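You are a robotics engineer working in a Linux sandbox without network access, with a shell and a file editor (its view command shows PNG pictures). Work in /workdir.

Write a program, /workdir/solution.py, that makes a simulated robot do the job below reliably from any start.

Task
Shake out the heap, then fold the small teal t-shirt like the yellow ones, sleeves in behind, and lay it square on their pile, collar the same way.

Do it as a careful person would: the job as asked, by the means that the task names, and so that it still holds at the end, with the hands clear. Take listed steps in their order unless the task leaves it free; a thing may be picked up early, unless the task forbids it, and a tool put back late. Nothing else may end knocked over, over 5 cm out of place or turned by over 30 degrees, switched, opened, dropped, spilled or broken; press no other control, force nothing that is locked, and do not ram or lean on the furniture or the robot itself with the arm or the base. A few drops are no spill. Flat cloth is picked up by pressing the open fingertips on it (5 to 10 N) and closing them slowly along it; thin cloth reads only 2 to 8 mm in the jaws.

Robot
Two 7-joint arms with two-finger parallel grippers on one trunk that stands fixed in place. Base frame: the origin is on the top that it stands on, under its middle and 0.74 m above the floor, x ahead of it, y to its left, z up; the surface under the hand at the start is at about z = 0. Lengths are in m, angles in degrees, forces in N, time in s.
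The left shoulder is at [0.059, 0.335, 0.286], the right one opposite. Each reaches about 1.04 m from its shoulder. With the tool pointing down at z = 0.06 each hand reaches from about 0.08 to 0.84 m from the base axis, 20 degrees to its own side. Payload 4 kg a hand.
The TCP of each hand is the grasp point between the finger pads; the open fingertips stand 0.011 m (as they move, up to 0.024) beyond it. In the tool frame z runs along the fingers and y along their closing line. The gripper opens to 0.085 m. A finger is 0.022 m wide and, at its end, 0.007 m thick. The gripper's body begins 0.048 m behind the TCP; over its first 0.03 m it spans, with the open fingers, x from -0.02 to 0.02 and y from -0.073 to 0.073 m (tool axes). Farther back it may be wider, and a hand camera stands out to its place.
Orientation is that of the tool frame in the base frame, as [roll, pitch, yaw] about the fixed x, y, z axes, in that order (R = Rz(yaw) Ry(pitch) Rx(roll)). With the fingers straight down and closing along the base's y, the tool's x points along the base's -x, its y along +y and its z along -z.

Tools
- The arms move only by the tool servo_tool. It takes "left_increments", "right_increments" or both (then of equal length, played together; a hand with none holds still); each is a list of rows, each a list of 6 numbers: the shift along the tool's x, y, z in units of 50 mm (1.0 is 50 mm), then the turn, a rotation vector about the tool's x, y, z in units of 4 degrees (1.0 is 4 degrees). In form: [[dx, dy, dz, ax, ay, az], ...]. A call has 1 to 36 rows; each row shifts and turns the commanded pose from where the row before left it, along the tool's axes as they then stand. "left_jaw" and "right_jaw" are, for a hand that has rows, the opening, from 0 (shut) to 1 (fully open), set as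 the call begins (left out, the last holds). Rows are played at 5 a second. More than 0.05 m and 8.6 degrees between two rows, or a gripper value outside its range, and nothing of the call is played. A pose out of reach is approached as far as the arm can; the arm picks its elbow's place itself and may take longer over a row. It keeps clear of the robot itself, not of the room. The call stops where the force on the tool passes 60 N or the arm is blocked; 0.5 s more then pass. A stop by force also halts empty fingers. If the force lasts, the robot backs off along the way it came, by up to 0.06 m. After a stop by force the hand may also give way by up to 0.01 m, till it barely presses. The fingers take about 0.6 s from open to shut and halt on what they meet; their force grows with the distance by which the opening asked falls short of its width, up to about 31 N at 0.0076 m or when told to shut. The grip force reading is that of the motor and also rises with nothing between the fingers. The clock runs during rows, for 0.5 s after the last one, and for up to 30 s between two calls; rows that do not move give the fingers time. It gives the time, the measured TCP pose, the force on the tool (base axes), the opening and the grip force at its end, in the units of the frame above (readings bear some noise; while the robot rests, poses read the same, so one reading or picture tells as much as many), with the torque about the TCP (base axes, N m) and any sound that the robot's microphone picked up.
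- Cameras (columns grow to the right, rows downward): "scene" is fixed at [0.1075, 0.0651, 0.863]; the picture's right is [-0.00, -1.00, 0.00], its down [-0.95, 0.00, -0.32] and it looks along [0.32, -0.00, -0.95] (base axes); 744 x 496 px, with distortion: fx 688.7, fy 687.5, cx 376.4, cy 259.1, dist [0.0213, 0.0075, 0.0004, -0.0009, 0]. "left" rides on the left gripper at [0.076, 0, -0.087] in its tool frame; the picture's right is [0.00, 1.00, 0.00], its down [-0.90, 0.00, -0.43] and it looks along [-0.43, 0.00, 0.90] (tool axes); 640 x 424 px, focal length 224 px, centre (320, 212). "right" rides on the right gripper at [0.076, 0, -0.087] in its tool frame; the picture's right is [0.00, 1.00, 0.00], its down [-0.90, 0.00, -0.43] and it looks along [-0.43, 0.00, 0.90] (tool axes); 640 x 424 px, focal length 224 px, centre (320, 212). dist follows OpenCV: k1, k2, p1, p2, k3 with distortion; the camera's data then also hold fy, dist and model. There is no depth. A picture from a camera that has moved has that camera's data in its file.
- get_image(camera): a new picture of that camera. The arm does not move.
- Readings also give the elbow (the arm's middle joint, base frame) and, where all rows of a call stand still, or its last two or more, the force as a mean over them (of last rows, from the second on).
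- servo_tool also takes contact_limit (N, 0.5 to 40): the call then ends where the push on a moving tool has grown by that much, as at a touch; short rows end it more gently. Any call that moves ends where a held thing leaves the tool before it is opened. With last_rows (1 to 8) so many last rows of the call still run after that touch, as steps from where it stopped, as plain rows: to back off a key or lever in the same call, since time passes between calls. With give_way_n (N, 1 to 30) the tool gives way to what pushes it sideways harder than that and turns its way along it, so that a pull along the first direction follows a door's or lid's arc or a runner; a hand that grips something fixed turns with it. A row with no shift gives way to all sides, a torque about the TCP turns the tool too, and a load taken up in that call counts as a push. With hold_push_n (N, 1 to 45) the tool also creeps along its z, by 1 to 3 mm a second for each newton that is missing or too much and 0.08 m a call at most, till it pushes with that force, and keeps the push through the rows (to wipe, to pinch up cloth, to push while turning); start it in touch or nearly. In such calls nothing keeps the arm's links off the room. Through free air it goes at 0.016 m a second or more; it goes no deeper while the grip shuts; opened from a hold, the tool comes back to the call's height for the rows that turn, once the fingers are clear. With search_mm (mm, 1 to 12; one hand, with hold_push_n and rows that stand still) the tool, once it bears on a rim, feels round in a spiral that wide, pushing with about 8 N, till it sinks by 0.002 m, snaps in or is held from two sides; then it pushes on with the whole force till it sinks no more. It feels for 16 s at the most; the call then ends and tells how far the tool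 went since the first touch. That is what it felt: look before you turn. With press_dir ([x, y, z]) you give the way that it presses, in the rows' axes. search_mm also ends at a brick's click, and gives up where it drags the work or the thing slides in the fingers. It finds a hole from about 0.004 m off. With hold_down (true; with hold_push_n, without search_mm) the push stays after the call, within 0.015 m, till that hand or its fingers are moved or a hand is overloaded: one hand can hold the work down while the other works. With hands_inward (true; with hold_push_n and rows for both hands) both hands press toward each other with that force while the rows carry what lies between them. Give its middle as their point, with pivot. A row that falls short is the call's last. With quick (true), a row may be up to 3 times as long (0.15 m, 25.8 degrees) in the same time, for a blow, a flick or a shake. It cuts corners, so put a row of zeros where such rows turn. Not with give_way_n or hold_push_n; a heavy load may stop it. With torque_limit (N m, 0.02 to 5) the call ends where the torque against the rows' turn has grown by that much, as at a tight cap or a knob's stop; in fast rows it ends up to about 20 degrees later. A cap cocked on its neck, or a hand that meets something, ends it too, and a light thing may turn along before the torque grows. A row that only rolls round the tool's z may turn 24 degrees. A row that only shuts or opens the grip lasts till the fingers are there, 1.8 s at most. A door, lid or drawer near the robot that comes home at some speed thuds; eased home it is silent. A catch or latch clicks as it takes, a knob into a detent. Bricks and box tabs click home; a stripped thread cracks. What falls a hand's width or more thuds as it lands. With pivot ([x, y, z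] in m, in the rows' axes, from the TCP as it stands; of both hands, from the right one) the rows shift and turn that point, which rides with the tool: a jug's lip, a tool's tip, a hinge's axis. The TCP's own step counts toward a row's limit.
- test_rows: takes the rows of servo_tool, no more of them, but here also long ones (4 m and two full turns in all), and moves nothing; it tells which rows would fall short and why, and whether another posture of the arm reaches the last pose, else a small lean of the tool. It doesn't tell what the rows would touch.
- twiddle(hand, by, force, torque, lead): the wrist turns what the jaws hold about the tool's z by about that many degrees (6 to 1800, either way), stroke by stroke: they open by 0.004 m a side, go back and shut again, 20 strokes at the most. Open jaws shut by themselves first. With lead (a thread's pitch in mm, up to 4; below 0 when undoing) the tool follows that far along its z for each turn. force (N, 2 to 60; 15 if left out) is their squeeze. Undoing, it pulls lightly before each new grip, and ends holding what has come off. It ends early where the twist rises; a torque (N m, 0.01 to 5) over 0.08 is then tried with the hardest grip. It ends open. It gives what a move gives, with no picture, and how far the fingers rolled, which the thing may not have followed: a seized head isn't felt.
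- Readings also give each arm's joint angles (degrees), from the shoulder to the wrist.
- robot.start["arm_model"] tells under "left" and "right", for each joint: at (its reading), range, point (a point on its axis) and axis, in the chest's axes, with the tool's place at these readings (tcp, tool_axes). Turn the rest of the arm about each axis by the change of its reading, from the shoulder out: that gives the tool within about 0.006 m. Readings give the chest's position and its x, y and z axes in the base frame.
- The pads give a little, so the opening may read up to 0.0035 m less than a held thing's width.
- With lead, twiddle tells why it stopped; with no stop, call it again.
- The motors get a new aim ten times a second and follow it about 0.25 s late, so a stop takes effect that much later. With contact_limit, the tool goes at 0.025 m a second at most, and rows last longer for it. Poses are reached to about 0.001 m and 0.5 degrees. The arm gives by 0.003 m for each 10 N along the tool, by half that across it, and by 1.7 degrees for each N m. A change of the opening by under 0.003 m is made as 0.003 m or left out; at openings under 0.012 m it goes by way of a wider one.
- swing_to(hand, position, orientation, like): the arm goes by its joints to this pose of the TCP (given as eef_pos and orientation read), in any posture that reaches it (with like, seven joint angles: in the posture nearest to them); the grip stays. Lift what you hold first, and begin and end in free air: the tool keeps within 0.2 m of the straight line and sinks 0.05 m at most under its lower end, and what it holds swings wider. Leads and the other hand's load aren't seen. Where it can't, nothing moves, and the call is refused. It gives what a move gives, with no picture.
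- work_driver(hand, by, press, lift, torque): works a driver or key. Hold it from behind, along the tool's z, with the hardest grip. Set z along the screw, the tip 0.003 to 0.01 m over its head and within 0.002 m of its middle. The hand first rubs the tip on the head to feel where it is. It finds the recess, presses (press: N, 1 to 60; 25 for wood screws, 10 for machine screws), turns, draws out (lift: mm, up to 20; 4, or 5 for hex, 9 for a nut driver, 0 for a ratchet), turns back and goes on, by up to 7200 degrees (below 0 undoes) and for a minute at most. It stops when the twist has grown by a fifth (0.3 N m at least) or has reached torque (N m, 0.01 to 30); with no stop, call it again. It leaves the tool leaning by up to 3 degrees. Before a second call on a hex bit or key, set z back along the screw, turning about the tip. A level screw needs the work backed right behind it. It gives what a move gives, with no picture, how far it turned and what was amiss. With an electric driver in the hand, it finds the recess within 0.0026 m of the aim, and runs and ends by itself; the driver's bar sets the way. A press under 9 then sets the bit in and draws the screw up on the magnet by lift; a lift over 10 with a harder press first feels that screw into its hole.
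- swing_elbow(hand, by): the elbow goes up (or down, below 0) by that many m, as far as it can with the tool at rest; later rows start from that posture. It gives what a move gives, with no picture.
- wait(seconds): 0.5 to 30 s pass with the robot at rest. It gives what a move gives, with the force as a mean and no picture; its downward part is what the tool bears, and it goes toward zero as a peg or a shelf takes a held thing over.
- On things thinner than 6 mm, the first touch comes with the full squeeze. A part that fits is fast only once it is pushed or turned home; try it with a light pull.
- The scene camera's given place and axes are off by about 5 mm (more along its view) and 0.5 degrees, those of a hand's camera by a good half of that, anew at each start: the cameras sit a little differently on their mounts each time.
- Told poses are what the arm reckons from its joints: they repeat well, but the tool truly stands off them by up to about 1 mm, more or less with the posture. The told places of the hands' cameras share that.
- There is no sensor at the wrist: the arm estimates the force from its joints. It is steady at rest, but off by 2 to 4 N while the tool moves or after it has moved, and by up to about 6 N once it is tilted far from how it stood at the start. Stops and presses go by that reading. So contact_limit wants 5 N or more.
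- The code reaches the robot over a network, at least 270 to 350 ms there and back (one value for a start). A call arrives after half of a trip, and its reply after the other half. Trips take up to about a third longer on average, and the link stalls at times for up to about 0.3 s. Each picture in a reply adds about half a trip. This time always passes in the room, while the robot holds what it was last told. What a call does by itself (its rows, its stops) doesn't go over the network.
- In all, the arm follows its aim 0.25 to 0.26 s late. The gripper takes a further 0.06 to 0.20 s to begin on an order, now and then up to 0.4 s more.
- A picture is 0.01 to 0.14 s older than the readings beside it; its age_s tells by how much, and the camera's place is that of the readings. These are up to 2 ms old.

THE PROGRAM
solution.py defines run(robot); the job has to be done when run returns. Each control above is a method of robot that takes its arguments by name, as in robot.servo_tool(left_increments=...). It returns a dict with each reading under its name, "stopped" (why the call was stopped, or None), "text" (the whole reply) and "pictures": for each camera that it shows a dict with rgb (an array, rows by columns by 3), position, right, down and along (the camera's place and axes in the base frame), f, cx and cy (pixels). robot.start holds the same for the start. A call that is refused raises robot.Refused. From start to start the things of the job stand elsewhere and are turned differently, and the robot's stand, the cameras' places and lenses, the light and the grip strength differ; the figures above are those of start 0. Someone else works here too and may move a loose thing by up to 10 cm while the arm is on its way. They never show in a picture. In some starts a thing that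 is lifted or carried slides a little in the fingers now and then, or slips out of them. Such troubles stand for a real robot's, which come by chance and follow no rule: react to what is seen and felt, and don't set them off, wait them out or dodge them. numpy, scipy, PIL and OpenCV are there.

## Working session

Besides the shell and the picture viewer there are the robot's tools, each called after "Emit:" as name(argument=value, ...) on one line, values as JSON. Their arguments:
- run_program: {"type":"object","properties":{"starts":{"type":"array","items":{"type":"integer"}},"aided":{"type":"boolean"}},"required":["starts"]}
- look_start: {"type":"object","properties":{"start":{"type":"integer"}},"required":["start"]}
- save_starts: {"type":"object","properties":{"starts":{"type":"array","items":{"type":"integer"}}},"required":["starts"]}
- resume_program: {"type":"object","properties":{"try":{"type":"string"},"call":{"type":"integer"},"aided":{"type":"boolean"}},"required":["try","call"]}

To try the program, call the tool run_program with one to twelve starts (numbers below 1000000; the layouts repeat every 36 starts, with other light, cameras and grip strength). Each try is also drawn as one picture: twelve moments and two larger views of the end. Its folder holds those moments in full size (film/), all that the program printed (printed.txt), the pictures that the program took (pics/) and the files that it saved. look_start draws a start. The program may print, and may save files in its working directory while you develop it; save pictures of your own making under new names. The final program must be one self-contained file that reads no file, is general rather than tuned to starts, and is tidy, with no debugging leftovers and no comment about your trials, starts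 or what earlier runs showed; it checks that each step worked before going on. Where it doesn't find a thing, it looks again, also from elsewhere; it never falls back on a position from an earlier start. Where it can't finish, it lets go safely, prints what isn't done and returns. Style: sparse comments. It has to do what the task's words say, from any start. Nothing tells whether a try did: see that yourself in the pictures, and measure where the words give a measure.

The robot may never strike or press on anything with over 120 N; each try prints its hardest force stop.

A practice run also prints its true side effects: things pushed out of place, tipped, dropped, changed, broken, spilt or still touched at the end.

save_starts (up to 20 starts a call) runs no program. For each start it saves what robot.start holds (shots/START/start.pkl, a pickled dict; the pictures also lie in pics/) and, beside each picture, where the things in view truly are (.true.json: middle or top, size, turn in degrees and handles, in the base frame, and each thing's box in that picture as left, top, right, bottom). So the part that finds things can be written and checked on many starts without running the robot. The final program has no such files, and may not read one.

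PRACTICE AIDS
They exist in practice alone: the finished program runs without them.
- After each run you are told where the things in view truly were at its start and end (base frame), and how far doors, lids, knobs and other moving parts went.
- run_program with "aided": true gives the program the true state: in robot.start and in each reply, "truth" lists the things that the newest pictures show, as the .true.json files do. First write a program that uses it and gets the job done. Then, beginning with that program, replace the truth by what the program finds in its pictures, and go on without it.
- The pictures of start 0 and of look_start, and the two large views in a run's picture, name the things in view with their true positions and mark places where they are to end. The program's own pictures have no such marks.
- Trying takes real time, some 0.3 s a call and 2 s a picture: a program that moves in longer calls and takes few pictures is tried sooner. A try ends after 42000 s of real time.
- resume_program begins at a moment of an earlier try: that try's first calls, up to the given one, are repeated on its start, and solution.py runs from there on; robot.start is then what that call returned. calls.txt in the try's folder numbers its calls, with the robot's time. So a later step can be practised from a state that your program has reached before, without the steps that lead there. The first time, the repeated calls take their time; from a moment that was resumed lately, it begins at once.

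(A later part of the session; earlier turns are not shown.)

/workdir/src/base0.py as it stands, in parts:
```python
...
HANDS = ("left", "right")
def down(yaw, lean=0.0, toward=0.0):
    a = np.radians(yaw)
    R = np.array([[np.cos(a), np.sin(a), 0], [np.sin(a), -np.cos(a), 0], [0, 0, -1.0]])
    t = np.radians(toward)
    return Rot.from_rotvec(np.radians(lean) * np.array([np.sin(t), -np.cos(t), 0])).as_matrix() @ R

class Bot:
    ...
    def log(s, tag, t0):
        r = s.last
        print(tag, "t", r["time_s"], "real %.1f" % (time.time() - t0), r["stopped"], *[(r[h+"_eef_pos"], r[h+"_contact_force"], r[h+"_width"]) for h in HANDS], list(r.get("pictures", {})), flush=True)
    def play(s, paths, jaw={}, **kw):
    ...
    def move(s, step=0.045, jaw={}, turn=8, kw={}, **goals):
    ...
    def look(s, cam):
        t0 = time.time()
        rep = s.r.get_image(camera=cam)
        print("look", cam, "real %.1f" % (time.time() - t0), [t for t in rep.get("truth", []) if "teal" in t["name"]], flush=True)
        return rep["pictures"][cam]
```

```bash
cd /workdir; ls -R runs/004_start0; cut -c1-220 runs/004_start0/printed.txt; cat runs/004_start0/calls.txt | cut -c1-200
```

```text
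runs/004_start0:
calls.txt
film
film.png
pics
printed.txt
solution.py

runs/004_start0/film:
00_0s.png
01_0s.png
02_7s.png
03_7s.png
04_14s.png
05_14s.png
06_20s.png
07_20s.png
08_24s.png
09_24s.png
10_26s.png
11_26s.png

runs/004_start0/pics:
000_left.json
000_left.png
000_right.json
000_right.png
000_scene.json
000_scene.png
002_left.json
002_left.png
003_right.json
003_right.png
006_left.json
006_left.png
007_right.json
007_right.png
009_left.json
009_left.png
010_right.json
010_right.png
015_left.json
015_left.png
016_right.json
016_right.png
018_scene.json
018_scene.png
019_left.json
019_left.png
020_right.json
020_right.png
servo 5 t 2.5 real 1.4 None ([0.4197, 0.2702, 0.1703], [0.5, 0.1, 0.5], 0.0853) ([0.4212, -0.0201, 0.1908], [-0.7, -0.8, 0.7], 0.0853) []
time_s: 2.5
left_eef_pos: [0.4197, 0.2702, 0.1703]
left_orientation: [-180.0, 0.1, 180.0]
left_contact_force: [0.5, 0.1, 0.5]
left_wrist_torque: [-0.12, 0.27, 0.09]
left_width: 0.0853
left_grip_force: 0.0
left_joint angles: [-16.8, 21.4, -33.9, 112.6, 15.3, 50.4, 154.8]
left_elbow: [0.2021, 0.379, 0.6789]
right_eef_pos: [0.4212, -0.0201, 0.1908]
right_orientation: [179.9, 0.1, -179.9]
right_contact_force: [-0.7, -0.8, 0.7]
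right_wrist_torque: [0.22, 0.01, 0.01]
right_width: 0.0853
right_grip_force: 0.1
right_joint angles: [19.3, 32.9, -33.5, 90.0, 19.7, 62.9, 122.6]
right_elbow: [0.275, -0.261, 0.641]
left joints allow a turn about the tool's z of: [80.0, -360.0]
right joints allow a turn about the tool's z of: [360.0, -90.0]
chest position: [0.0002, 0.0, 0.2859]
chest axes: [[1.0, 0.0, 0.0], [0.0, 1.0, 0.0], [0.0, 0.0, 1.0]]
look left real 0.6 [{'name': 'small teal t-shirt', 'centre': [0.406, -0.019, 0.031], 'corners': [[0.308, -0.055, 0.001], [0.493, -0.109, 0.019], [0.497, -0.01, 0.074], [0.35, 0.094, 0.002]], 'top_z': 0.101, 'own_corners'
look right real 0.6 [{'name': 'small teal t-shirt', 'centre': [0.406, -0.019, 0.031], 'corners': [[0.308, -0.055, 0.001], [0.493, -0.109, 0.019], [0.497, -0.01, 0.074], [0.35, 0.094, 0.002]], 'top_z': 0.101, 'own_corners
servo 10 t 7.3 real 2.3 None ([0.36, 0.0997, 0.1506], [0.9, 0.8, -0.2], 0.0853) ([0.4191, -0.1392, 0.1486], [-0.8, -0.9, -0.2], 0.0853) []
look left real 0.9 [{'name': 'small teal t-shirt', 'centre': [0.406, -0.019, 0.031], 'corners': [[0.308, -0.055, 0.001], [0.493, -0.109, 0.019], [0.497, -0.01, 0.074], [0.35, 0.094, 0.002]], 'top_z': 0.101, 'own_corners'
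look right real 0.7 [{'name': 'small teal t-shirt', 'centre': [0.406, -0.019, 0.031], 'corners': [[0.308, -0.055, 0.001], [0.493, -0.109, 0.019], [0.497, -0.01, 0.074], [0.35, 0.094, 0.002]], 'top_z': 0.101, 'own_corners
time_s: 7.3
left_eef_pos: [0.36, 0.0997, 0.1506]
left_orientation: [-179.9, -0.1, 120.3]
left_contact_force: [0.9, 0.8, -0.2]
left_wrist_torque: [-0.26, 0.24, -0.02]
left_width: 0.0853
left_grip_force: 0.0
left_joint angles: [-4.2, 35.6, -61.4, 111.2, 37.7, 56.4, 164.5]
left_elbow: [0.2991, 0.356, 0.6309]
right_eef_pos: [0.4191, -0.1392, 0.1486]
right_orientation: [179.9, -0.4, -100.1]
right_contact_force: [-0.8, -0.9, -0.2]
right_wrist_torque: [0.26, -0.03, 0.09]
right_width: 0.0853
right_grip_force: 0.2
right_joint angles: [-17.2, 58.4, -86.9, 105.9, 59.8, 79.6, 175.1]
right_elbow: [0.396, -0.4459, 0.5122]
left joints allow a turn about the tool's z of: [40.0, -360.0]
right joints allow a turn about the tool's z of: [360.0, -10.0]
chest position: [0.0002, 0.0, 0.2859]
chest axes: [[1.0, 0.0, 0.0], [0.0, 1.0, 0.0], [0.0, 0.0, 1.0]]
servo 3 t 10.3 real 8.2 None ([0.3659, 0.0637, 0.0351], [0.0, -0.2, 1.5], 0.0425) ([0.42, -0.1121, 0.0355], [-0.1, -0.7, 0.3], 0.0428) []
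look left real 3.3 [{'name': 'small teal t-shirt', 'centre': [0.406, -0.019, 0.029], 'corners': [[0.308, -0.056, 0.001], [0.449, -0.125, 0.005], [0.495, -0.008, 0.075], [0.349, 0.091, 0.011]], 'top_z': 0.1, 'own_corners'
look right real 4.8 [{'name': 'small teal t-shirt', 'centre': [0.406, -0.019, 0.029], 'corners': [[0.308, -0.056, 0.001], [0.449, -0.125, 0.005], [0.495, -0.008, 0.075], [0.349, 0.091, 0.011]], 'top_z': 0.1, 'own_corners
servo 8 t 13.8 real 28.2 None ([0.3657, 0.0634, 0.0282], [-1.9, 0.4, 7.3], 0.0428) ([0.4207, -0.1123, 0.0263], [-1.4, -0.3, 7.4], 0.0428) []
time_s: 13.8
left_eef_pos: [0.3657, 0.0634, 0.0282]
left_orientation: [-179.7, 0.2, 119.7]
left_contact_force: [-1.9, 0.4, 7.3]
left_mean force: [-1.35, -0.1, 4.38]
left_wrist_torque: [-0.11, 0.06, -0.02]
left_width: 0.0428
left_grip_force: 1.2
left_joint angles: [10.1, 49.0, -46.6, 113.1, 53.6, 42.4, 150.6]
left_elbow: [0.371, 0.2819, 0.565]
right_eef_pos: [0.4207, -0.1123, 0.0263]
right_orientation: [180.0, 0.3, -100.1]
right_contact_force: [-1.4, -0.3, 7.4]
right_mean force: [-0.88, -0.36, 3.43]
right_wrist_torque: [-0.04, 0.25, 0.21]
right_width: 0.0428
right_grip_force: 1.0
right_joint angles: [-10.2, 69.0, -74.4, 109.9, 74.5, 68.7, 165.9]
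right_elbow: [0.443, -0.409, 0.4429]
left joints allow a turn about the tool's z of: [40.0, -360.0]
right joints allow a turn about the tool's z of: [360.0, -10.0]
chest position: [0.0002, 0.0, 0.2859]
chest axes: [[1.0, 0.0, 0.0002], [0.0, 1.0, 0.0], [-0.0002, 0.0, 1.0]]
servo 5 t 20.4 real 85.8 None ([0.3655, 0.0622, 0.0306], [-0.6, -1.5, 6.9], 0.0068) ([0.4193, -0.111, 0.0282], [-0.7, -0.2, 7.2], 0.0031) []
time_s: 20.4
left_eef_pos: [0.3655, 0.0622, 0.0306]
left_orientation: [-179.7, 0.1, 119.4]
left_contact_force: [-0.6, -1.5, 6.9]
left_mean force: [-0.55, -1.51, 6.91]
left_wrist_torque: [-0.23, 0.21, -0.09]
left_width: 0.0068
left_grip_force: 6.6
left_joint angles: [10.1, 48.9, -46.9, 112.9, 53.3, 42.8, 150.9]
left_elbow: [0.3699, 0.282, 0.5661]
right_eef_pos: [0.4193, -0.111, 0.0282]
right_orientation: [-179.8, 0.4, -99.9]
right_contact_force: [-0.7, -0.2, 7.2]
right_mean force: [-0.74, -0.01, 7.21]
right_wrist_torque: [0.2, -0.01, 0.02]
right_width: 0.0031
right_grip_force: 31.1
right_joint angles: [-9.9, 68.7, -74.5, 110.2, 74.4, 68.6, 165.7]
right_elbow: [0.4421, -0.4069, 0.445]
left joints allow a turn about the tool's z of: [40.0, -360.0]
right joints allow a turn about the tool's z of: [360.0, -10.0]
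chest position: [0.0002, 0.0, 0.2859]
chest axes: [[1.0, 0.0, 0.0002], [0.0, 1.0, 0.0], [-0.0002, 0.0, 1.0]]
look left real 5.3 [{'name': 'small teal t-shirt', 'centre': [0.41, -0.019, 0.028], 'corners': [[0.324, -0.083, 0.005], [0.484, -0.122, 0.022], [0.473, 0.04, 0.002], [0.348, 0.085, 0.02]], 'top_z': 0.098, 'own_corners': 
look right real 6.9 [{'name': 'small teal t-shirt', 'centre': [0.41, -0.019, 0.028], 'corners': [[0.324, -0.083, 0.005], [0.484, -0.122, 0.022], [0.473, 0.04, 0.002], [0.348, 0.085, 0.02]], 'top_z': 0.098, 'own_corners':
servo 11 t 24.0 real 26.2 None ([0.3834, 0.0619, 0.3676], [-0.2, 1.8, -2.6], 0.0065) ([0.4005, -0.1684, 0.3316], [-0.2, -0.1, -1.5], 0.0031) []
look scene real 3.5 [{'name': 'small teal t-shirt', 'centre': [0.402, -0.053, 0.249], 'corners': [[0.376, 0.09, 0.357], [0.401, -0.185, 0.293], [0.449, -0.18, 0.265], [0.448, 0.09, 0.149]], 'top_z': 0.367, 'own_corners':
look left real 4.9 [{'name': 'small teal t-shirt', 'centre': [0.402, -0.053, 0.249], 'corners': [[0.376, 0.09, 0.357], [0.401, -0.185, 0.293], [0.448, -0.18, 0.265], [0.447, 0.094, 0.15]], 'top_z': 0.368, 'own_corners': 
look right real 5.8 [{'name': 'small teal t-shirt', 'centre': [0.401, -0.053, 0.249], 'corners': [[0.376, 0.09, 0.357], [0.372, -0.156, 0.203], [0.448, -0.18, 0.265], [0.448, 0.089, 0.149]], 'top_z': 0.368, 'own_corners'
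1 2.5 s servo_tool
2 2.9 s get_image
3 3.5 s get_image
4 7.3 s servo_tool
5 7.6 s get_image
6 8.2 s get_image
7 10.3 s servo_tool
8 10.6 s get_image
9 11.2 s get_image
10 13.8 s servo_tool
11 20.4 s servo_tool
12 20.8 s get_image
13 21.4 s get_image
14 24.0 s servo_tool
15 24.3 s get_image
16 24.8 s get_image
17 25.4 s get_image
```

View /workdir/runs/004_start0/film.png

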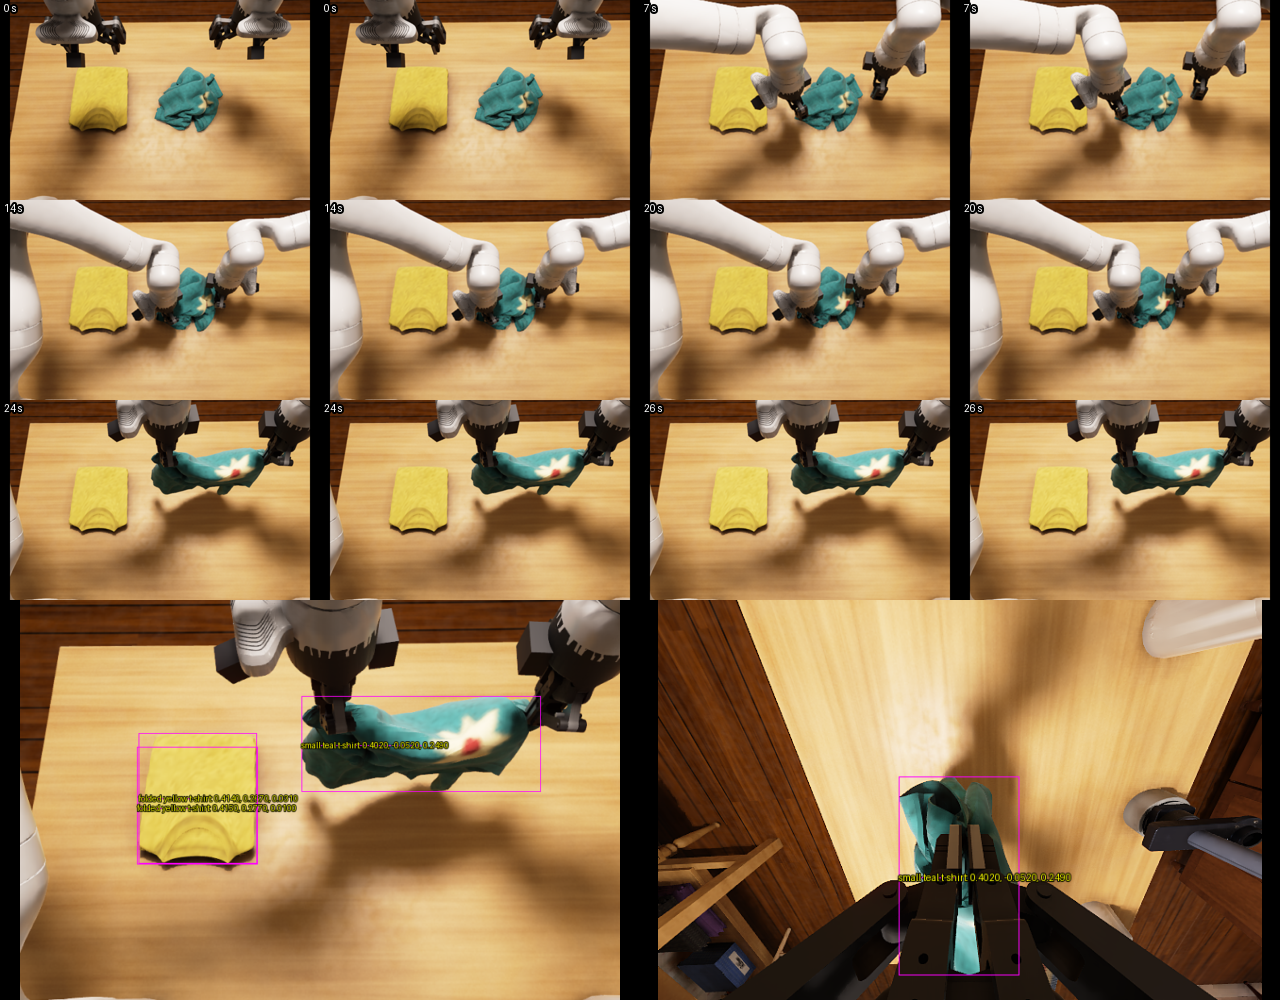

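```bash
cd /workdir; cat > tmp/tile.py <<'E'
import sys,cv2,numpy as np,os
out,cols,w=sys.argv[1],int(sys.argv[2]),int(sys.argv[3])
ims=[]
for f in sys.argv[4:]:
    im=cv2.imread(f)
    if not ims: h=int(w*im.shape[0]/im.shape[1])
    im=cv2.resize(im,(w,h),interpolation=cv2.INTER_AREA if w<im.shape[1] else cv2.INTER_CUBIC)
    t=os.path.basename(f)[:-4]
    if len({os.path.dirname(a) for a in sys.argv[4:]})>1: t=f.split('/')[1].split('start')[-1]+':'+t
    cv2.putText(im,t,(4,16),0,.5,(0,0,0),3);cv2.putText(im,t,(4,16),0,.5,(255,255,255),1); ims.append(im)
while len(ims)%cols: ims.append(ims[0]*0)
cv2.imwrite(out,np.vstack([np.hstack(ims[i:i+cols]) for i in range(0,len(ims),cols)]))
E
python3 tmp/tile.py tmp/a.jpg 3 640 runs/004_start0/pics/0{02,03,06,07,09,10,15,16,20}*.png
```

```text
(no output)
```

View /workdir/tmp/a.jpg

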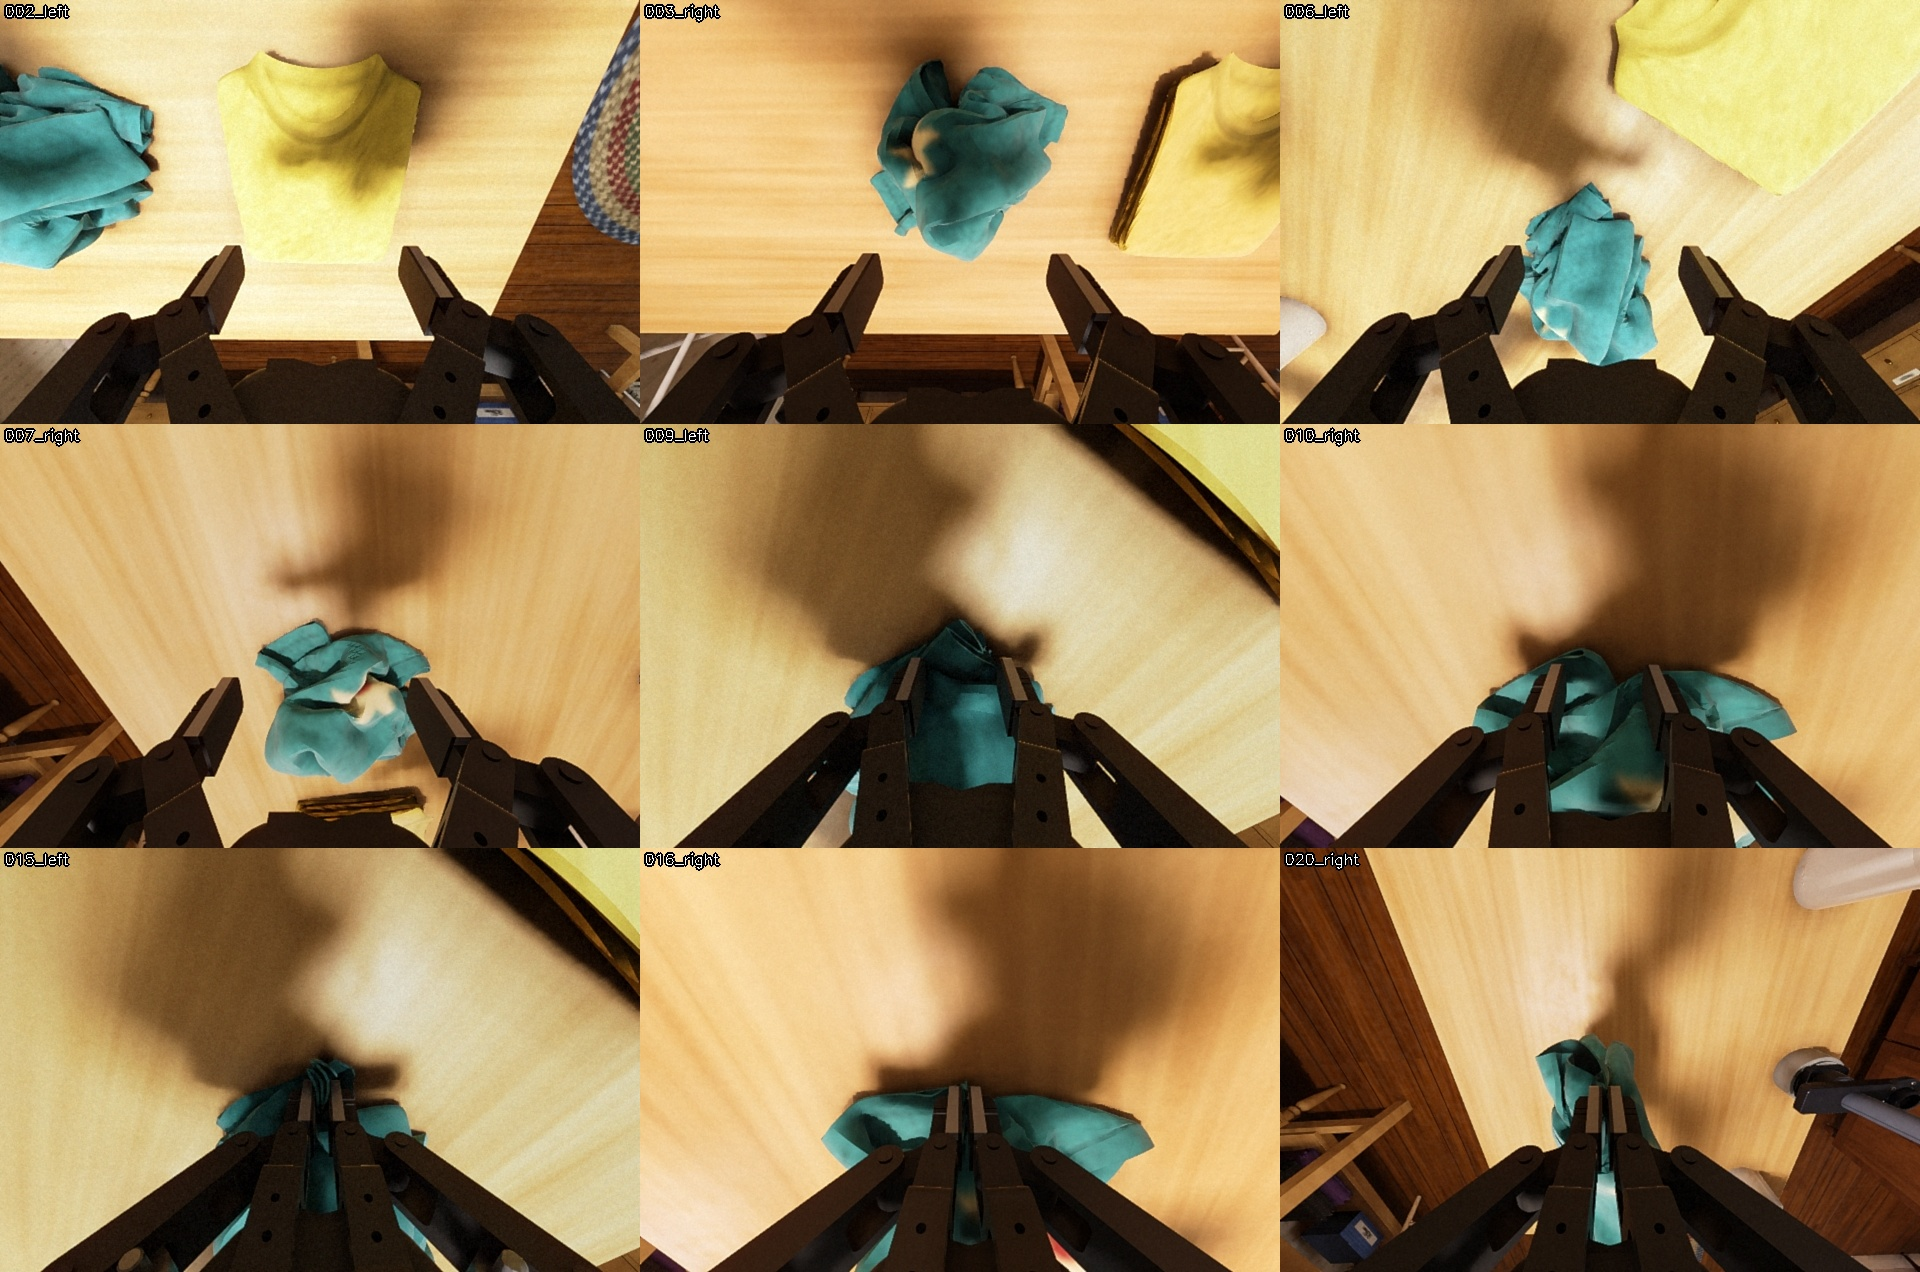

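```bash
cd /workdir; python3 - <<'E'
s=open('src/base0.py').read()
s=s.replace('''list(r.get("pictures", {})), flush=True)''','''[l for l in r["text"].split("\\n") if not l.startswith(("left_","right_","chest","time_s")) and "joints allow" not in l and "truth" not in l[:10]], flush=True)''')
s=s.replace('''[t for t in rep.get("truth", []) if "teal" in t["name"]]''','''[(t["own_corners"],t["neck"],t["lies_open"],t["top_z"]) for t in rep.get("truth", []) if "teal" in t["name"]]''')
open('src/base0.py','w').write(s)
E
cat > src/e1.py <<'E'
def run(robot):
    b = Bot(robot)
    print(list(robot.start))
    b.move(left=([0.39,0.06,0.5],down(90)), right=([0.39,-0.2,0.5],down(-90)))
    b.move(left=([0.39,0.08,0.5],down(90)), right=([0.39,-0.24,0.5],down(-90)))
    print(b.last["text"])
    b.look("scene")
    for y in [-.28,-.31,-.33,-.35,-.37]:
        b.move(left=([0.39,0.08,0.5],down(90)), right=([0.39,y,0.5],down(-90)))
        if b.last["right_contact_force"][1]-b.last["left_contact_force"][1]>8: break
    b.look("scene")
    for k in range(1):
        paths={h:[(b.p[h]+[0,0,dz],b.R[h]) for dz in [-.1,-.1,0,0,-.1,-.1,0,0,-.1,0,-.1,0]] for h in HANDS}
        b.play(paths,quick=True)
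    b.look("scene");b.look("left")
E
cat src/base0.py src/e1.py > solution.py
```

```text
(no output)
```

Emit:
resume_program(try="runs/004_start0", call=11, aided=true)

```text
start 0: the program ran to its end; ended at 36 s after 12 calls; force stops 0; side effects: child tee is still touched; picture: runs/005_start0/film.png
truly, at the start (base frame, m): small teal t-shirt middle [0.406, -0.019, 0.031], its own corners (two of the hem, then the upper outer ends) [[0.439, -0.012, 0.008], [0.415, -0.002, 0.001], [0.36, 0.074, 0.001], [0.42, -0.122, 0.002]], the middle of its top edge [0.361, -0.03, 0.002], 21% lying open; folded yellow t-shirt middle [0.414, 0.267, 0.031], turned 88.0 degrees; folded yellow t-shirt middle [0.415, 0.277, 0.01], turned 86.0 degrees
truly, at the end (base frame, m): small teal t-shirt middle [0.397, -0.052, 0.274], its own corners (two of the hem, then the upper outer ends) [[0.441, -0.108, 0.069], [0.444, 0.029, 0.183], [0.388, 0.086, 0.375], [0.392, -0.188, 0.319]], the middle of its top edge [0.372, -0.087, 0.21], 16% lying open; folded yellow t-shirt middle [0.414, 0.267, 0.031], turned 88.0 degrees; folded yellow t-shirt middle [0.415, 0.277, 0.01], turned 86.0 degrees
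n: row 1 (row 1: joint 6, 7 at its end (1 is at the shoulder); short by 0.037 m and 1.0 degrees)']
servo 5 t 26.9 real 11.2 None ([0.3828, 0.0663, 0.4025], [0.2, 0.0, -1.4], 0.0065) ([0.3973, -0.1739, 0.3397], [0.7, -1.7, 0.5], 0.0031) ['left hand out of reach, approached as far as the arm can: row 1 (row 1: joint 6, 7 at its end (1 is at the shoulder); short by 0.018 m and 1.0 degrees)', 'right hand out of reach, approached as far as the arm can: row 1 (row 1: joint 6, 7 at its end (1 is at the shoulder); short by 0.04 m and 1.0 degrees)']
servo 5 t 28.0 real 10.7 None ([0.3817, 0.0664, 0.4036], [0.1, -0.6, -0.5], 0.0065) ([0.3964, -0.1758, 0.3418], [0.9, -1.1, 0.2], 0.0031) ['left hand out of reach, approached as far as the arm can: row 1 (row 1: joint 6, 7 at its end (1 is at the shoulder); short by 0.018 m and 1.0 degrees)', 'right hand out of reach, approached as far as the arm can: row 1 (row 1: joint 6, 7 at its end (1 is at the shoulder); short by 0.041 m and 1.0 degrees)']
servo 6 t 29.0 real 10.8 None ([0.3817, 0.0662, 0.4053], [0.7, -0.9, -0.9], 0.0065) ([0.3953, -0.1787, 0.3437], [1.9, 0.0, 0.3], 0.0031) ['left hand out of reach, approached as far as the arm can: row 1 (row 1: joint 6, 7 at its end (1 is at the shoulder); short by 0.015 m and 1.0 degrees)', 'right hand out of reach, approached as far as the arm can: row 1 (row 1: joint 6, 7 at its end (1 is at the shoulder); short by 0.036 m and 1.0 degrees)']
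servo 6 t 30.1 real 10.7 None ([0.3807, 0.0671, 0.4075], [1.3, -0.8, -1.6], 0.0065) ([0.3937, -0.1813, 0.3451], [2.5, -0.9, 1.1], 0.0031) ['left hand out of reach, approached as far as the arm can: row 1 (row 1: joint 6, 7 at its end (1 is at the shoulder); short by 0.014 m and 1.0 degrees)', 'right hand out of reach, approached as far as the arm can: row 1 (row 1: joint 6, 7 at its end (1 is at the shoulder); short by 0.038 m and 1.0 degrees)']
look scene real 4.5 [([[0.424, -0.116, 0.069], [0.452, 0.072, 0.188], [0.389, 0.086, 0.375], [0.392, -0.188, 0.319]], [0.373, -0.089, 0.213], 0.15, 0.406)]
servo 12 t 34.7 real 40.4 None ([0.3807, 0.0671, 0.4078], [0.3, -0.8, -0.2], 0.0065) ([0.3935, -0.1815, 0.3456], [0.6, -0.2, 0.1], 0.0031) []
look scene real 3.6 [([[0.437, -0.11, 0.069], [0.444, 0.03, 0.184], [0.388, 0.085, 0.375], [0.392, -0.189, 0.32]], [0.372, -0.088, 0.211], 0.16, 0.407)]
look left real 6.0 [([[0.44, -0.108, 0.069], [0.444, 0.028, 0.184], [0.388, 0.086, 0.375], [0.392, -0.188, 0.319]], [0.372, -0.087, 0.21], 0.16, 0.406)]
```

```bash
cd /workdir; cat > src/base1.py <<'E'
import time, pickle
import numpy as np
import cv2
from scipy.spatial.transform import Rotation as Rot

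HANDS = ("left", "right")
BASES = {"left": np.array([0.06, 0.33]), "right": np.array([0.06, -0.33])}

def wrap(a):
    return (a + 180.0) % 360.0 - 180.0
def heading(v):
    return float(np.degrees(np.arctan2(v[1], v[0])))
def along(deg):
    return np.array([np.cos(np.radians(deg)), np.sin(np.radians(deg))])
def unit(v):
    return np.asarray(v, float) / (np.linalg.norm(v) + 1e-12)
def pose(xy, z, yaw, lean=(0.0, 0.0)):
    return np.array([xy[0], xy[1], z, yaw, lean[0], lean[1]], float)
def frame(q):
    c, s = along(q[3])
    tilt = Rot.from_rotvec([q[5], -q[4], 0.0], degrees=True).as_matrix()
    return tilt @ np.array([[c, s, 0], [s, -c, 0], [0, 0, -1.0]])
def unwound(hand, q):
    q = np.array(q, float)
    out = heading(q[:2] - BASES[hand])
    q[3] = out + wrap(q[3] - out)
    return q

class Bot:
    def __init__(s, robot):
        s.r = robot
        s.take(robot.start)
    def take(s, rep):
        s.last = rep; s.q = {}
        for h in HANDS:
            R = Rot.from_euler("xyz", rep[h + "_orientation"], degrees=True).as_matrix()
            lean = unit(R[:2, 2]) * np.degrees(np.arccos(np.clip(-R[2, 2], -1, 1)))
            x = Rot.from_rotvec([-lean[1], lean[0], 0.0], degrees=True).apply(R[:, 0])
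            p = rep[h + "_eef_pos"]
            s.q[h] = unwound(h, pose(p, p[2], heading(x), lean))
            out = heading(s.q[h][:2] - BASES[h])
            s.q[h][3] += 360 * round((out - rep[h + "_joint angles"][6] - s.q[h][3]) / 360)
        return rep
    def log(s, tag, t0):
        r = s.last
        print(tag, "t", r["time_s"], "real %.0f" % (time.time() - t0), r["stopped"] or "", *[f'{h[0]}:{r[h+"_eef_pos"]} F{r[h+"_contact_force"]} w{r[h+"_width"]} g{r[h+"_grip_force"]}' for h in HANDS], *[l for l in r["text"].split("\n") if not l.startswith(("left_","right_","chest","time_s")) and "joints allow" not in l and "truth" not in l[:10]], flush=True)
    def play(s, paths, jaw=None, **kw):
        n = max(len(v) for v in paths.values())
        if not isinstance(jaw, dict): jaw = {} if jaw is None else {h: jaw for h in paths}
        for i in range(0, n, 36):
            t0 = time.time()
            a = {h + "_jaw": min(1.0, v / 0.085) for h, v in jaw.items()}
            for h, path in paths.items():
                rows = []; prev = s.q[h]
                for q in path[i:i + 36]:
                    R = frame(prev)
                    rows.append([*map(float, R.T @ (q[:3] - prev[:3]) / 0.05), *map(float, Rot.from_matrix(R.T @ frame(q)).as_rotvec(degrees=True) / 4)])
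                    prev = q
                a[h + "_increments"] = rows
            s.take(s.r.servo_tool(**a, **kw)); s.log("servo %d" % min(36, n - i), t0)
            if s.last["stopped"]: break
        return s.last
    def route(s, *stops, step=0.045, turn=8.0, start=None):
        paths = {h: [] for h in stops[0]}
        cur = {h: (start or s.q)[h] for h in paths}
        for stop in stops:
            goal = {h: unwound(h, stop[h]) for h in paths}
            n = 1
            for h in paths:
                d = goal[h] - cur[h]
                n = max(n, int(np.ceil(np.linalg.norm(d[:3]) / step)), int(np.ceil(np.linalg.norm(d[3:]) * 1.1 / turn)))
            for h in paths:
                paths[h] += [cur[h] + (goal[h] - cur[h]) * k / n for k in range(1, n + 1)]
            cur = goal
        return paths
    def go(s, *stops, step=0.045, turn=22.0, jaw=None, **kw):
        if step > 0.049 or turn > 8.5: kw["quick"] = True
        return s.play(s.route(*stops, step=step, turn=turn), jaw, **kw)
    def still(s, hands, n, jaw=None, **kw):
        return s.play({h: [s.q[h]] * n for h in hands}, jaw, **kw)
    def look(s, cam):
        t0 = time.time()
        rep = s.r.get_image(camera=cam)
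        s.truth = [t for t in rep.get("truth", []) if "teal" in t["name"]]
        print("look", cam, "real %.1f" % (time.time() - t0), [(t["own_corners"],t["neck"],t["lies_open"],t["top_z"]) for t in s.truth], flush=True)
        return rep["pictures"][cam]
E
cat > src/e1.py <<'E'
def run(robot):
    b = Bot(robot)
    c=np.array([0.406,-0.019])
    b.go(dict(left=pose([0.35,0.4],0.3,0), right=pose([0.42,-0.3],0.05,0)),step=0.1)
    print(b.last["left_joint angles"],b.last["right_joint angles"])
    for w in [0.085,0.06,0.04,0.025,0.012,0.0]:
        b.go(dict(right=pose([0.42,-0.3],0.032,0)),jaw=w)
        b.still(["right"],12,hold_push_n=7)
    b.go(dict(right=pose([0.42,-0.3],0.04,0)),jaw=0.03)
    for z in [0.026,0.024,0.022,0.020,0.020,0.020]:
        b.go(dict(right=pose([0.42,-0.3],z,0)),turn=8)
    b.still(["right"],2)
    b.still(["right"],2)
    b.still(["right"],1,jaw=0)
    b.still(["right"],1,jaw=0.03)
    b.still(["right"],1,jaw=0,hold_push_n=7)
    b.go(dict(right=pose([0.42,-0.3],0.15,0)),jaw=0.085)
    for a in [-82,-140,-20]:
        b.go(dict(right=pose(c+along(a)*0.04,0.13,a,-along(a)*15)),step=0.1); b.look("right")
    b.go(dict(right=pose(c+along(-82)*0.09,0.09,-82)),step=0.1); b.look("right")
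    b.go(dict(right=pose([0.42,-0.3],0.25,0)),jaw=0.085)
    for a in [40,115]:
        b.go(dict(left=pose(c+along(a)*0.04,0.13,a,-along(a)*15)),step=0.1); b.look("left")
    b.go(dict(left=pose(c+along(115)*0.09,0.09,115)),step=0.1); b.look("left")
    print(b.last["left_joint angles"],b.last["right_joint angles"])
    print(robot.test_rows(left_increments=[[0,0,-15,0,0,0]]))
E
cat src/base1.py src/e1.py > solution.py
```

```text
(no output)
```

Emit:
run_program(starts=[0])

```text
start 0: the program ran to its end; ended at 65 s after 42 calls; force stops 0; side effects: none; picture: runs/006_start0/film.png
truly, at the start (base frame, m): small teal t-shirt middle [0.406, -0.019, 0.031], its own corners (two of the hem, then the upper outer ends) [[0.439, -0.012, 0.008], [0.415, -0.002, 0.001], [0.36, 0.074, 0.001], [0.42, -0.122, 0.002]], the middle of its top edge [0.361, -0.03, 0.002], 21% lying open; folded yellow t-shirt middle [0.414, 0.267, 0.031], turned 88.0 degrees; folded yellow t-shirt middle [0.415, 0.277, 0.01], turned 86.0 degrees
truly, at the end (base frame, m): small teal t-shirt middle [0.406, -0.019, 0.031], its own corners (two of the hem, then the upper outer ends) [[0.439, -0.012, 0.008], [0.415, -0.002, 0.001], [0.36, 0.074, 0.001], [0.42, -0.122, 0.002]], the middle of its top edge [0.361, -0.03, 0.002], 21% lying open; folded yellow t-shirt middle [0.414, 0.267, 0.031], turned 88.0 degrees; folded yellow t-shirt middle [0.415, 0.277, 0.01], turned 86.0 degrees
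d as far as the arm can: row 1 (row 1: joint 6, 7 at its end (1 is at the shoulder); short by 0.023 m and 17.0 degrees)
servo 2 t 49.9 real 1  l:[0.3734, 0.3255, 0.3185] F[0.6, 0.8, -0.6] w0.0853 g0.1 r:[0.4111, -0.0703, 0.1266] F[-1.2, -1.0, -0.3] w0.0853 g0.0 right hand out of reach, approached as far as the arm can: row 2 (row 2: joint 6, 7 at its end (1 is at the shoulder); short by 0.013 m and 2.0 degrees)
look right real 0.8 []
servo 16 t 51.5 real 1  l:[0.3733, 0.3256, 0.3186] F[0.7, 0.6, -0.1] w0.0853 g0.0 r:[0.4114, -0.0708, 0.1265] F[-0.9, -0.9, -0.1] w0.0853 g0.0 right hand out of reach, approached as far as the arm can: row 1 (row 1: joint 6, 7 at its end (1 is at the shoulder); short by 0.003 m and 19.0 degrees)
look right real 0.9 []
servo 4 t 53.0 real 1  l:[0.3733, 0.3256, 0.3186] F[0.7, 0.7, -0.1] w0.0853 g0.0 r:[0.4114, -0.0708, 0.1266] F[-0.8, -0.8, 0.0] w0.0853 g0.1 right hand out of reach, approached as far as the arm can: row 1 (row 1: joint 6, 7 at its end (1 is at the shoulder); short by 0.013 m and 16.0 degrees)
look right real 0.6 []
servo 1 t 54.8 real 1  l:[0.3735, 0.3252, 0.3186] F[0.7, 0.7, -0.1] w0.0853 g0.1 r:[0.4178, -0.1103, 0.0902] F[0.9, -0.1, 0.8] w0.0853 g0.0
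look right real 0.6 []
servo 6 t 56.4 real 1  l:[0.3735, 0.3253, 0.3186] F[0.7, 0.7, -0.2] w0.0853 g0.1 r:[0.4177, -0.1099, 0.0903] F[0.9, 0.0, 0.6] w0.0853 g0.1 right hand out of reach, approached as far as the arm can: row 1 (row 1: joint 6, 7 at its end (1 is at the shoulder); short by 0.039 m and 14.0 degrees)
servo 6 t 59.7 real 2  l:[0.4377, 0.0066, 0.1295] F[-0.3, 1.1, -1.7] w0.0853 g0.1 r:[0.4177, -0.1099, 0.0903] F[0.7, 0.0, 0.8] w0.0853 g0.0
look left real 1.0 []
servo 4 t 62.2 real 1  l:[0.3887, 0.0176, 0.1309] F[1.7, -0.2, 0.2] w0.0853 g0.1 r:[0.4176, -0.1099, 0.0903] F[0.8, 0.0, 0.8] w0.0853 g0.1
look left real 0.8 []
servo 1 t 63.7 real 1  l:[0.3684, 0.0628, 0.0889] F[-1.1, -0.3, -0.2] w0.0853 g0.0 r:[0.4177, -0.1099, 0.0904] F[0.9, 0.1, 0.7] w0.0853 g0.1
look left real 0.6 []
[87.2, 56.3, 80.0, 113.1, -60.9, 69.3, -97.7] [-4.7, 95.6, -116.8, 107.4, 87.1, 117.4, 175.1]
{'stopped': None, 'text': 'left hand would fall short: row 1 (row 1: joint 6 at its end (1 is at the shoulder); short by 0.317 m and 0.0 degrees; no clear posture reaches the last pose from here)', 'left hand would fall short': 'row 1 (row 1: joint 6 at its end (1 is at the shoulder); short by 0.317 m and 0.0 degrees; no clear posture reaches the last pose from here)', 'pictures': {}}
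```

```bash
cd /workdir; d=$(ls -d runs/*|tail -1); sed 's/l:.* r:/r:/' $d/printed.txt | cut -c1-400; python3 tmp/tile.py tmp/a.jpg 3 640 $(ls $d/pics/*.png | tail -7)
```

```text
servo 10 t 3.0 real 2  r:[0.4322, -0.2041, 0.1753] F[0.1, 0.0, 1.4] w0.0853 g0.0 right hand out of reach, approached as far as the arm can: row 6 (row 6: joint 6, 7 at its end (1 is at the shoulder); short by 0.031 m and 18.0 degrees)
[-12.2, 1.6, -13.0, 102.8, 0.2, 75.6, 71.2] [-18.9, 84.0, -120.9, 107.0, 74.0, 117.4, 175.3]
servo 5 t 4.1 real 1  r:[0.4309, -0.2041, 0.1744] F[0.2, 0.5, 1.6] w0.0853 g0.1 right hand out of reach, approached as far as the arm can: row 1 (row 1: joint 6, 7 at its end (1 is at the shoulder); short by 0.034 m and 18.0 degrees)
servo 12 t 7.4 real 2  r:[0.4312, -0.2036, 0.1575] F[-0.2, -0.7, 0.9] w0.0853 g0.2
servo 5 t 9.0 real 1  r:[0.4302, -0.2047, 0.1564] F[-0.4, -0.8, 1.0] w0.0601 g0.1 right hand out of reach, approached as far as the arm can: row 1 (row 1: joint 6, 7 at its end (1 is at the shoulder); short by 0.03 m and 17.0 degrees)
servo 12 t 12.3 real 2  r:[0.4298, -0.2045, 0.1405] F[-1.8, 0.0, 1.8] w0.0601 g0.0
servo 5 t 14.0 real 1  r:[0.43, -0.2048, 0.1397] F[-1.3, 0.6, 0.9] w0.04 g0.0 right hand out of reach, approached as far as the arm can: row 1 (row 1: joint 6, 7 at its end (1 is at the shoulder); short by 0.028 m and 18.0 degrees)
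servo 12 t 17.3 real 2  r:[0.4294, -0.2048, 0.1241] F[-1.0, -0.3, 1.3] w0.04 g0.1
servo 5 t 18.9 real 1  r:[0.4288, -0.2049, 0.1231] F[-0.1, -1.2, 1.1] w0.0251 g0.0 right hand out of reach, approached as far as the arm can: row 1 (row 1: joint 6, 7 at its end (1 is at the shoulder); short by 0.026 m and 18.0 degrees)
servo 12 t 22.2 real 2  r:[0.4286, -0.2049, 0.1086] F[-0.9, -0.1, 2.0] w0.0251 g0.0
servo 5 t 23.7 real 1  r:[0.4275, -0.2049, 0.1076] F[-0.1, -0.6, 2.4] w0.0121 g0.1 right hand out of reach, approached as far as the arm can: row 1 (row 1: joint 6, 7 at its end (1 is at the shoulder); short by 0.024 m and 18.0 degrees)
servo 12 t 27.0 real 2  r:[0.4277, -0.2048, 0.096] F[-1.1, -1.0, 2.4] w0.0121 g0.0
servo 5 t 28.5 real 1  r:[0.4265, -0.2047, 0.096] F[-0.4, -1.0, 1.9] w0.0 g23.7 right hand out of reach, approached as far as the arm can: row 1 (row 1: joint 6, 7 at its end (1 is at the shoulder); short by 0.023 m and 18.0 degrees)
servo 12 t 31.9 real 2  r:[0.4265, -0.2054, 0.0841] F[-0.1, -0.9, 3.0] w0.0 g23.1
servo 5 t 33.4 real 1  r:[0.4261, -0.2051, 0.0842] F[0.3, -0.6, 1.6] w0.0301 g0.1 right hand out of reach, approached as far as the arm can: row 1 (row 1: joint 6, 7 at its end (1 is at the shoulder); short by 0.021 m and 18.0 degrees)
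servo 13 t 34.6 real 1  r:[0.4251, -0.2049, 0.0841] F[0.8, -0.4, 1.4] w0.0301 g0.0 right hand out of reach, approached as far as the arm can: row 1 (row 1: joint 6, 7 at its end (1 is at the shoulder); short by 0.008 m and 7.0 degrees)
servo 13 t 35.6 real 1  r:[0.4242, -0.2051, 0.0832] F[0.9, -0.2, 1.1] w0.0301 g0.0 right hand out of reach, approached as far as the arm can: row 1 (row 1: joint 6, 7 at its end (1 is at the shoulder); short by 0.008 m and 7.0 degrees)
servo 13 t 36.7 real 1  r:[0.4232, -0.2054, 0.0832] F[0.1, 0.0, 0.3] w0.0301 g0.1 right hand out of reach, approached as far as the arm can: row 1 (row 1: joint 6, 7 at its end (1 is at the shoulder); short by 0.009 m and 7.0 degrees)
servo 13 t 37.7 real 1  r:[0.4221, -0.2052, 0.0832] F[0.4, -0.8, 0.6] w0.0301 g0.1 right hand out of reach, approached as far as the arm can: row 1 (row 1: joint 6, 7 at its end (1 is at the shoulder); short by 0.009 m and 7.0 degrees)
servo 13 t 38.7 real 1  r:[0.4211, -0.2055, 0.0831] F[1.3, -1.9, 0.5] w0.0301 g0.1 right hand out of reach, approached as far as the arm can: row 1 (row 1: joint 6, 7 at its end (1 is at the shoulder); short by 0.009 m and 7.0 degrees)
servo 13 t 39.8 real 1  r:[0.4202, -0.2054, 0.083] F[1.6, -2.1, 0.7] w0.0301 g0.1 right hand out of reach, approached as far as the arm can: row 1 (row 1: joint 6, 7 at its end (1 is at the shoulder); short by 0.009 m and 6.0 degrees)
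servo 2 t 41.1 real 1  r:[0.4203, -0.2054, 0.0831] F[1.7, -2.3, 0.6] w0.0301 g0.1
servo 2 t 42.5 real 1  r:[0.4203, -0.2054, 0.0831] F[1.6, -2.2, 0.7] w0.0301 g0.0
servo 1 t 43.9 real 1  r:[0.4203, -0.2054, 0.0831] F[1.3, -2.2, 0.4] w0.0 g25.1
servo 1 t 45.6 real 1  r:[0.4203, -0.2054, 0.0831] F[1.2, -2.1, 0.5] w0.0301 g0.0
servo 1 t 47.0 real 1  r:[0.4203, -0.2054, 0.0809] F[0.4, -1.7, 0.8] w0.0 g24.3
servo 5 t 48.6 real 1  r:[0.4193, -0.2055, 0.0809] F[0.8, -1.3, 0.2] w0.0853 g0.1 right hand out of reach, approached as far as the arm can: row 1 (row 1: joint 6, 7 at its end (1 is at the shoulder); short by 0.023 m and 17.0 degrees)
servo 2 t 49.9 real 1  r:[0.4111, -0.0703, 0.1266] F[-1.2, -1.0, -0.3] w0.0853 g0.0 right hand out of reach, approached as far as the arm can: row 2 (row 2: joint 6, 7 at its end (1 is at the shoulder); short by 0.013 m and 2.0 degrees)
look right real 0.8 []
servo 16 t 51.5 real 1  r:[0.4114, -0.0708, 0.1265] F[-0.9, -0.9, -0.1] w0.0853 g0.0 right hand out of reach, approached as far as the arm can: row 1 (row 1: joint 6, 7 at its end (1 is at the shoulder); short by 0.003 m and 19.0 degrees)
look right real 0.9 []
servo 4 t 53.0 real 1  r:[0.4114, -0.0708, 0.1266] F[-0.8, -0.8, 0.0] w0.0853 g0.1 right hand out of reach, approached as far as the arm can: row 1 (row 1: joint 6, 7 at its end (1 is at the shoulder); short by 0.013 m and 16.0 degrees)
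look right real 0.6 []
servo 1 t 54.8 real 1  r:[0.4178, -0.1103, 0.0902] F[0.9, -0.1, 0.8] w0.0853 g0.0
look right real 0.6 []
servo 6 t 56.4 real 1  r:[0.4177, -0.1099, 0.0903] F[0.9, 0.0, 0.6] w0.0853 g0.1 right hand out of reach, approached as far as the arm can: row 1 (row 1: joint 6, 7 at its end (1 is at the shoulder); short by 0.039 m and 14.0 degrees)
servo 6 t 59.7 real 2  r:[0.4177, -0.1099, 0.0903] F[0.7, 0.0, 0.8] w0.0853 g0.0
look left real 1.0 []
servo 4 t 62.2 real 1  r:[0.4176, -0.1099, 0.0903] F[0.8, 0.0, 0.8] w0.0853 g0.1
look left real 0.8 []
servo 1 t 63.7 real 1  r:[0.4177, -0.1099, 0.0904] F[0.9, 0.1, 0.7] w0.0853 g0.1
look left real 0.6 []
[87.2, 56.3, 80.0, 113.1, -60.9, 69.3, -97.7] [-4.7, 95.6, -116.8, 107.4, 87.1, 117.4, 175.1]
{'stopped': None, 'text': 'left hand would fall short: row 1 (row 1: joint 6 at its end (1 is at the shoulder); short by 0.317 m and 0.0 degrees; no clear posture reaches the last pose from here)', 'left hand would fall short': 'row 1 (row 1: joint 6 at its end (1 is at the shoulder); short by 0.317 m and 0.0 degrees; no clear posture reaches the last pose from here)', 'pictures': {}}
```

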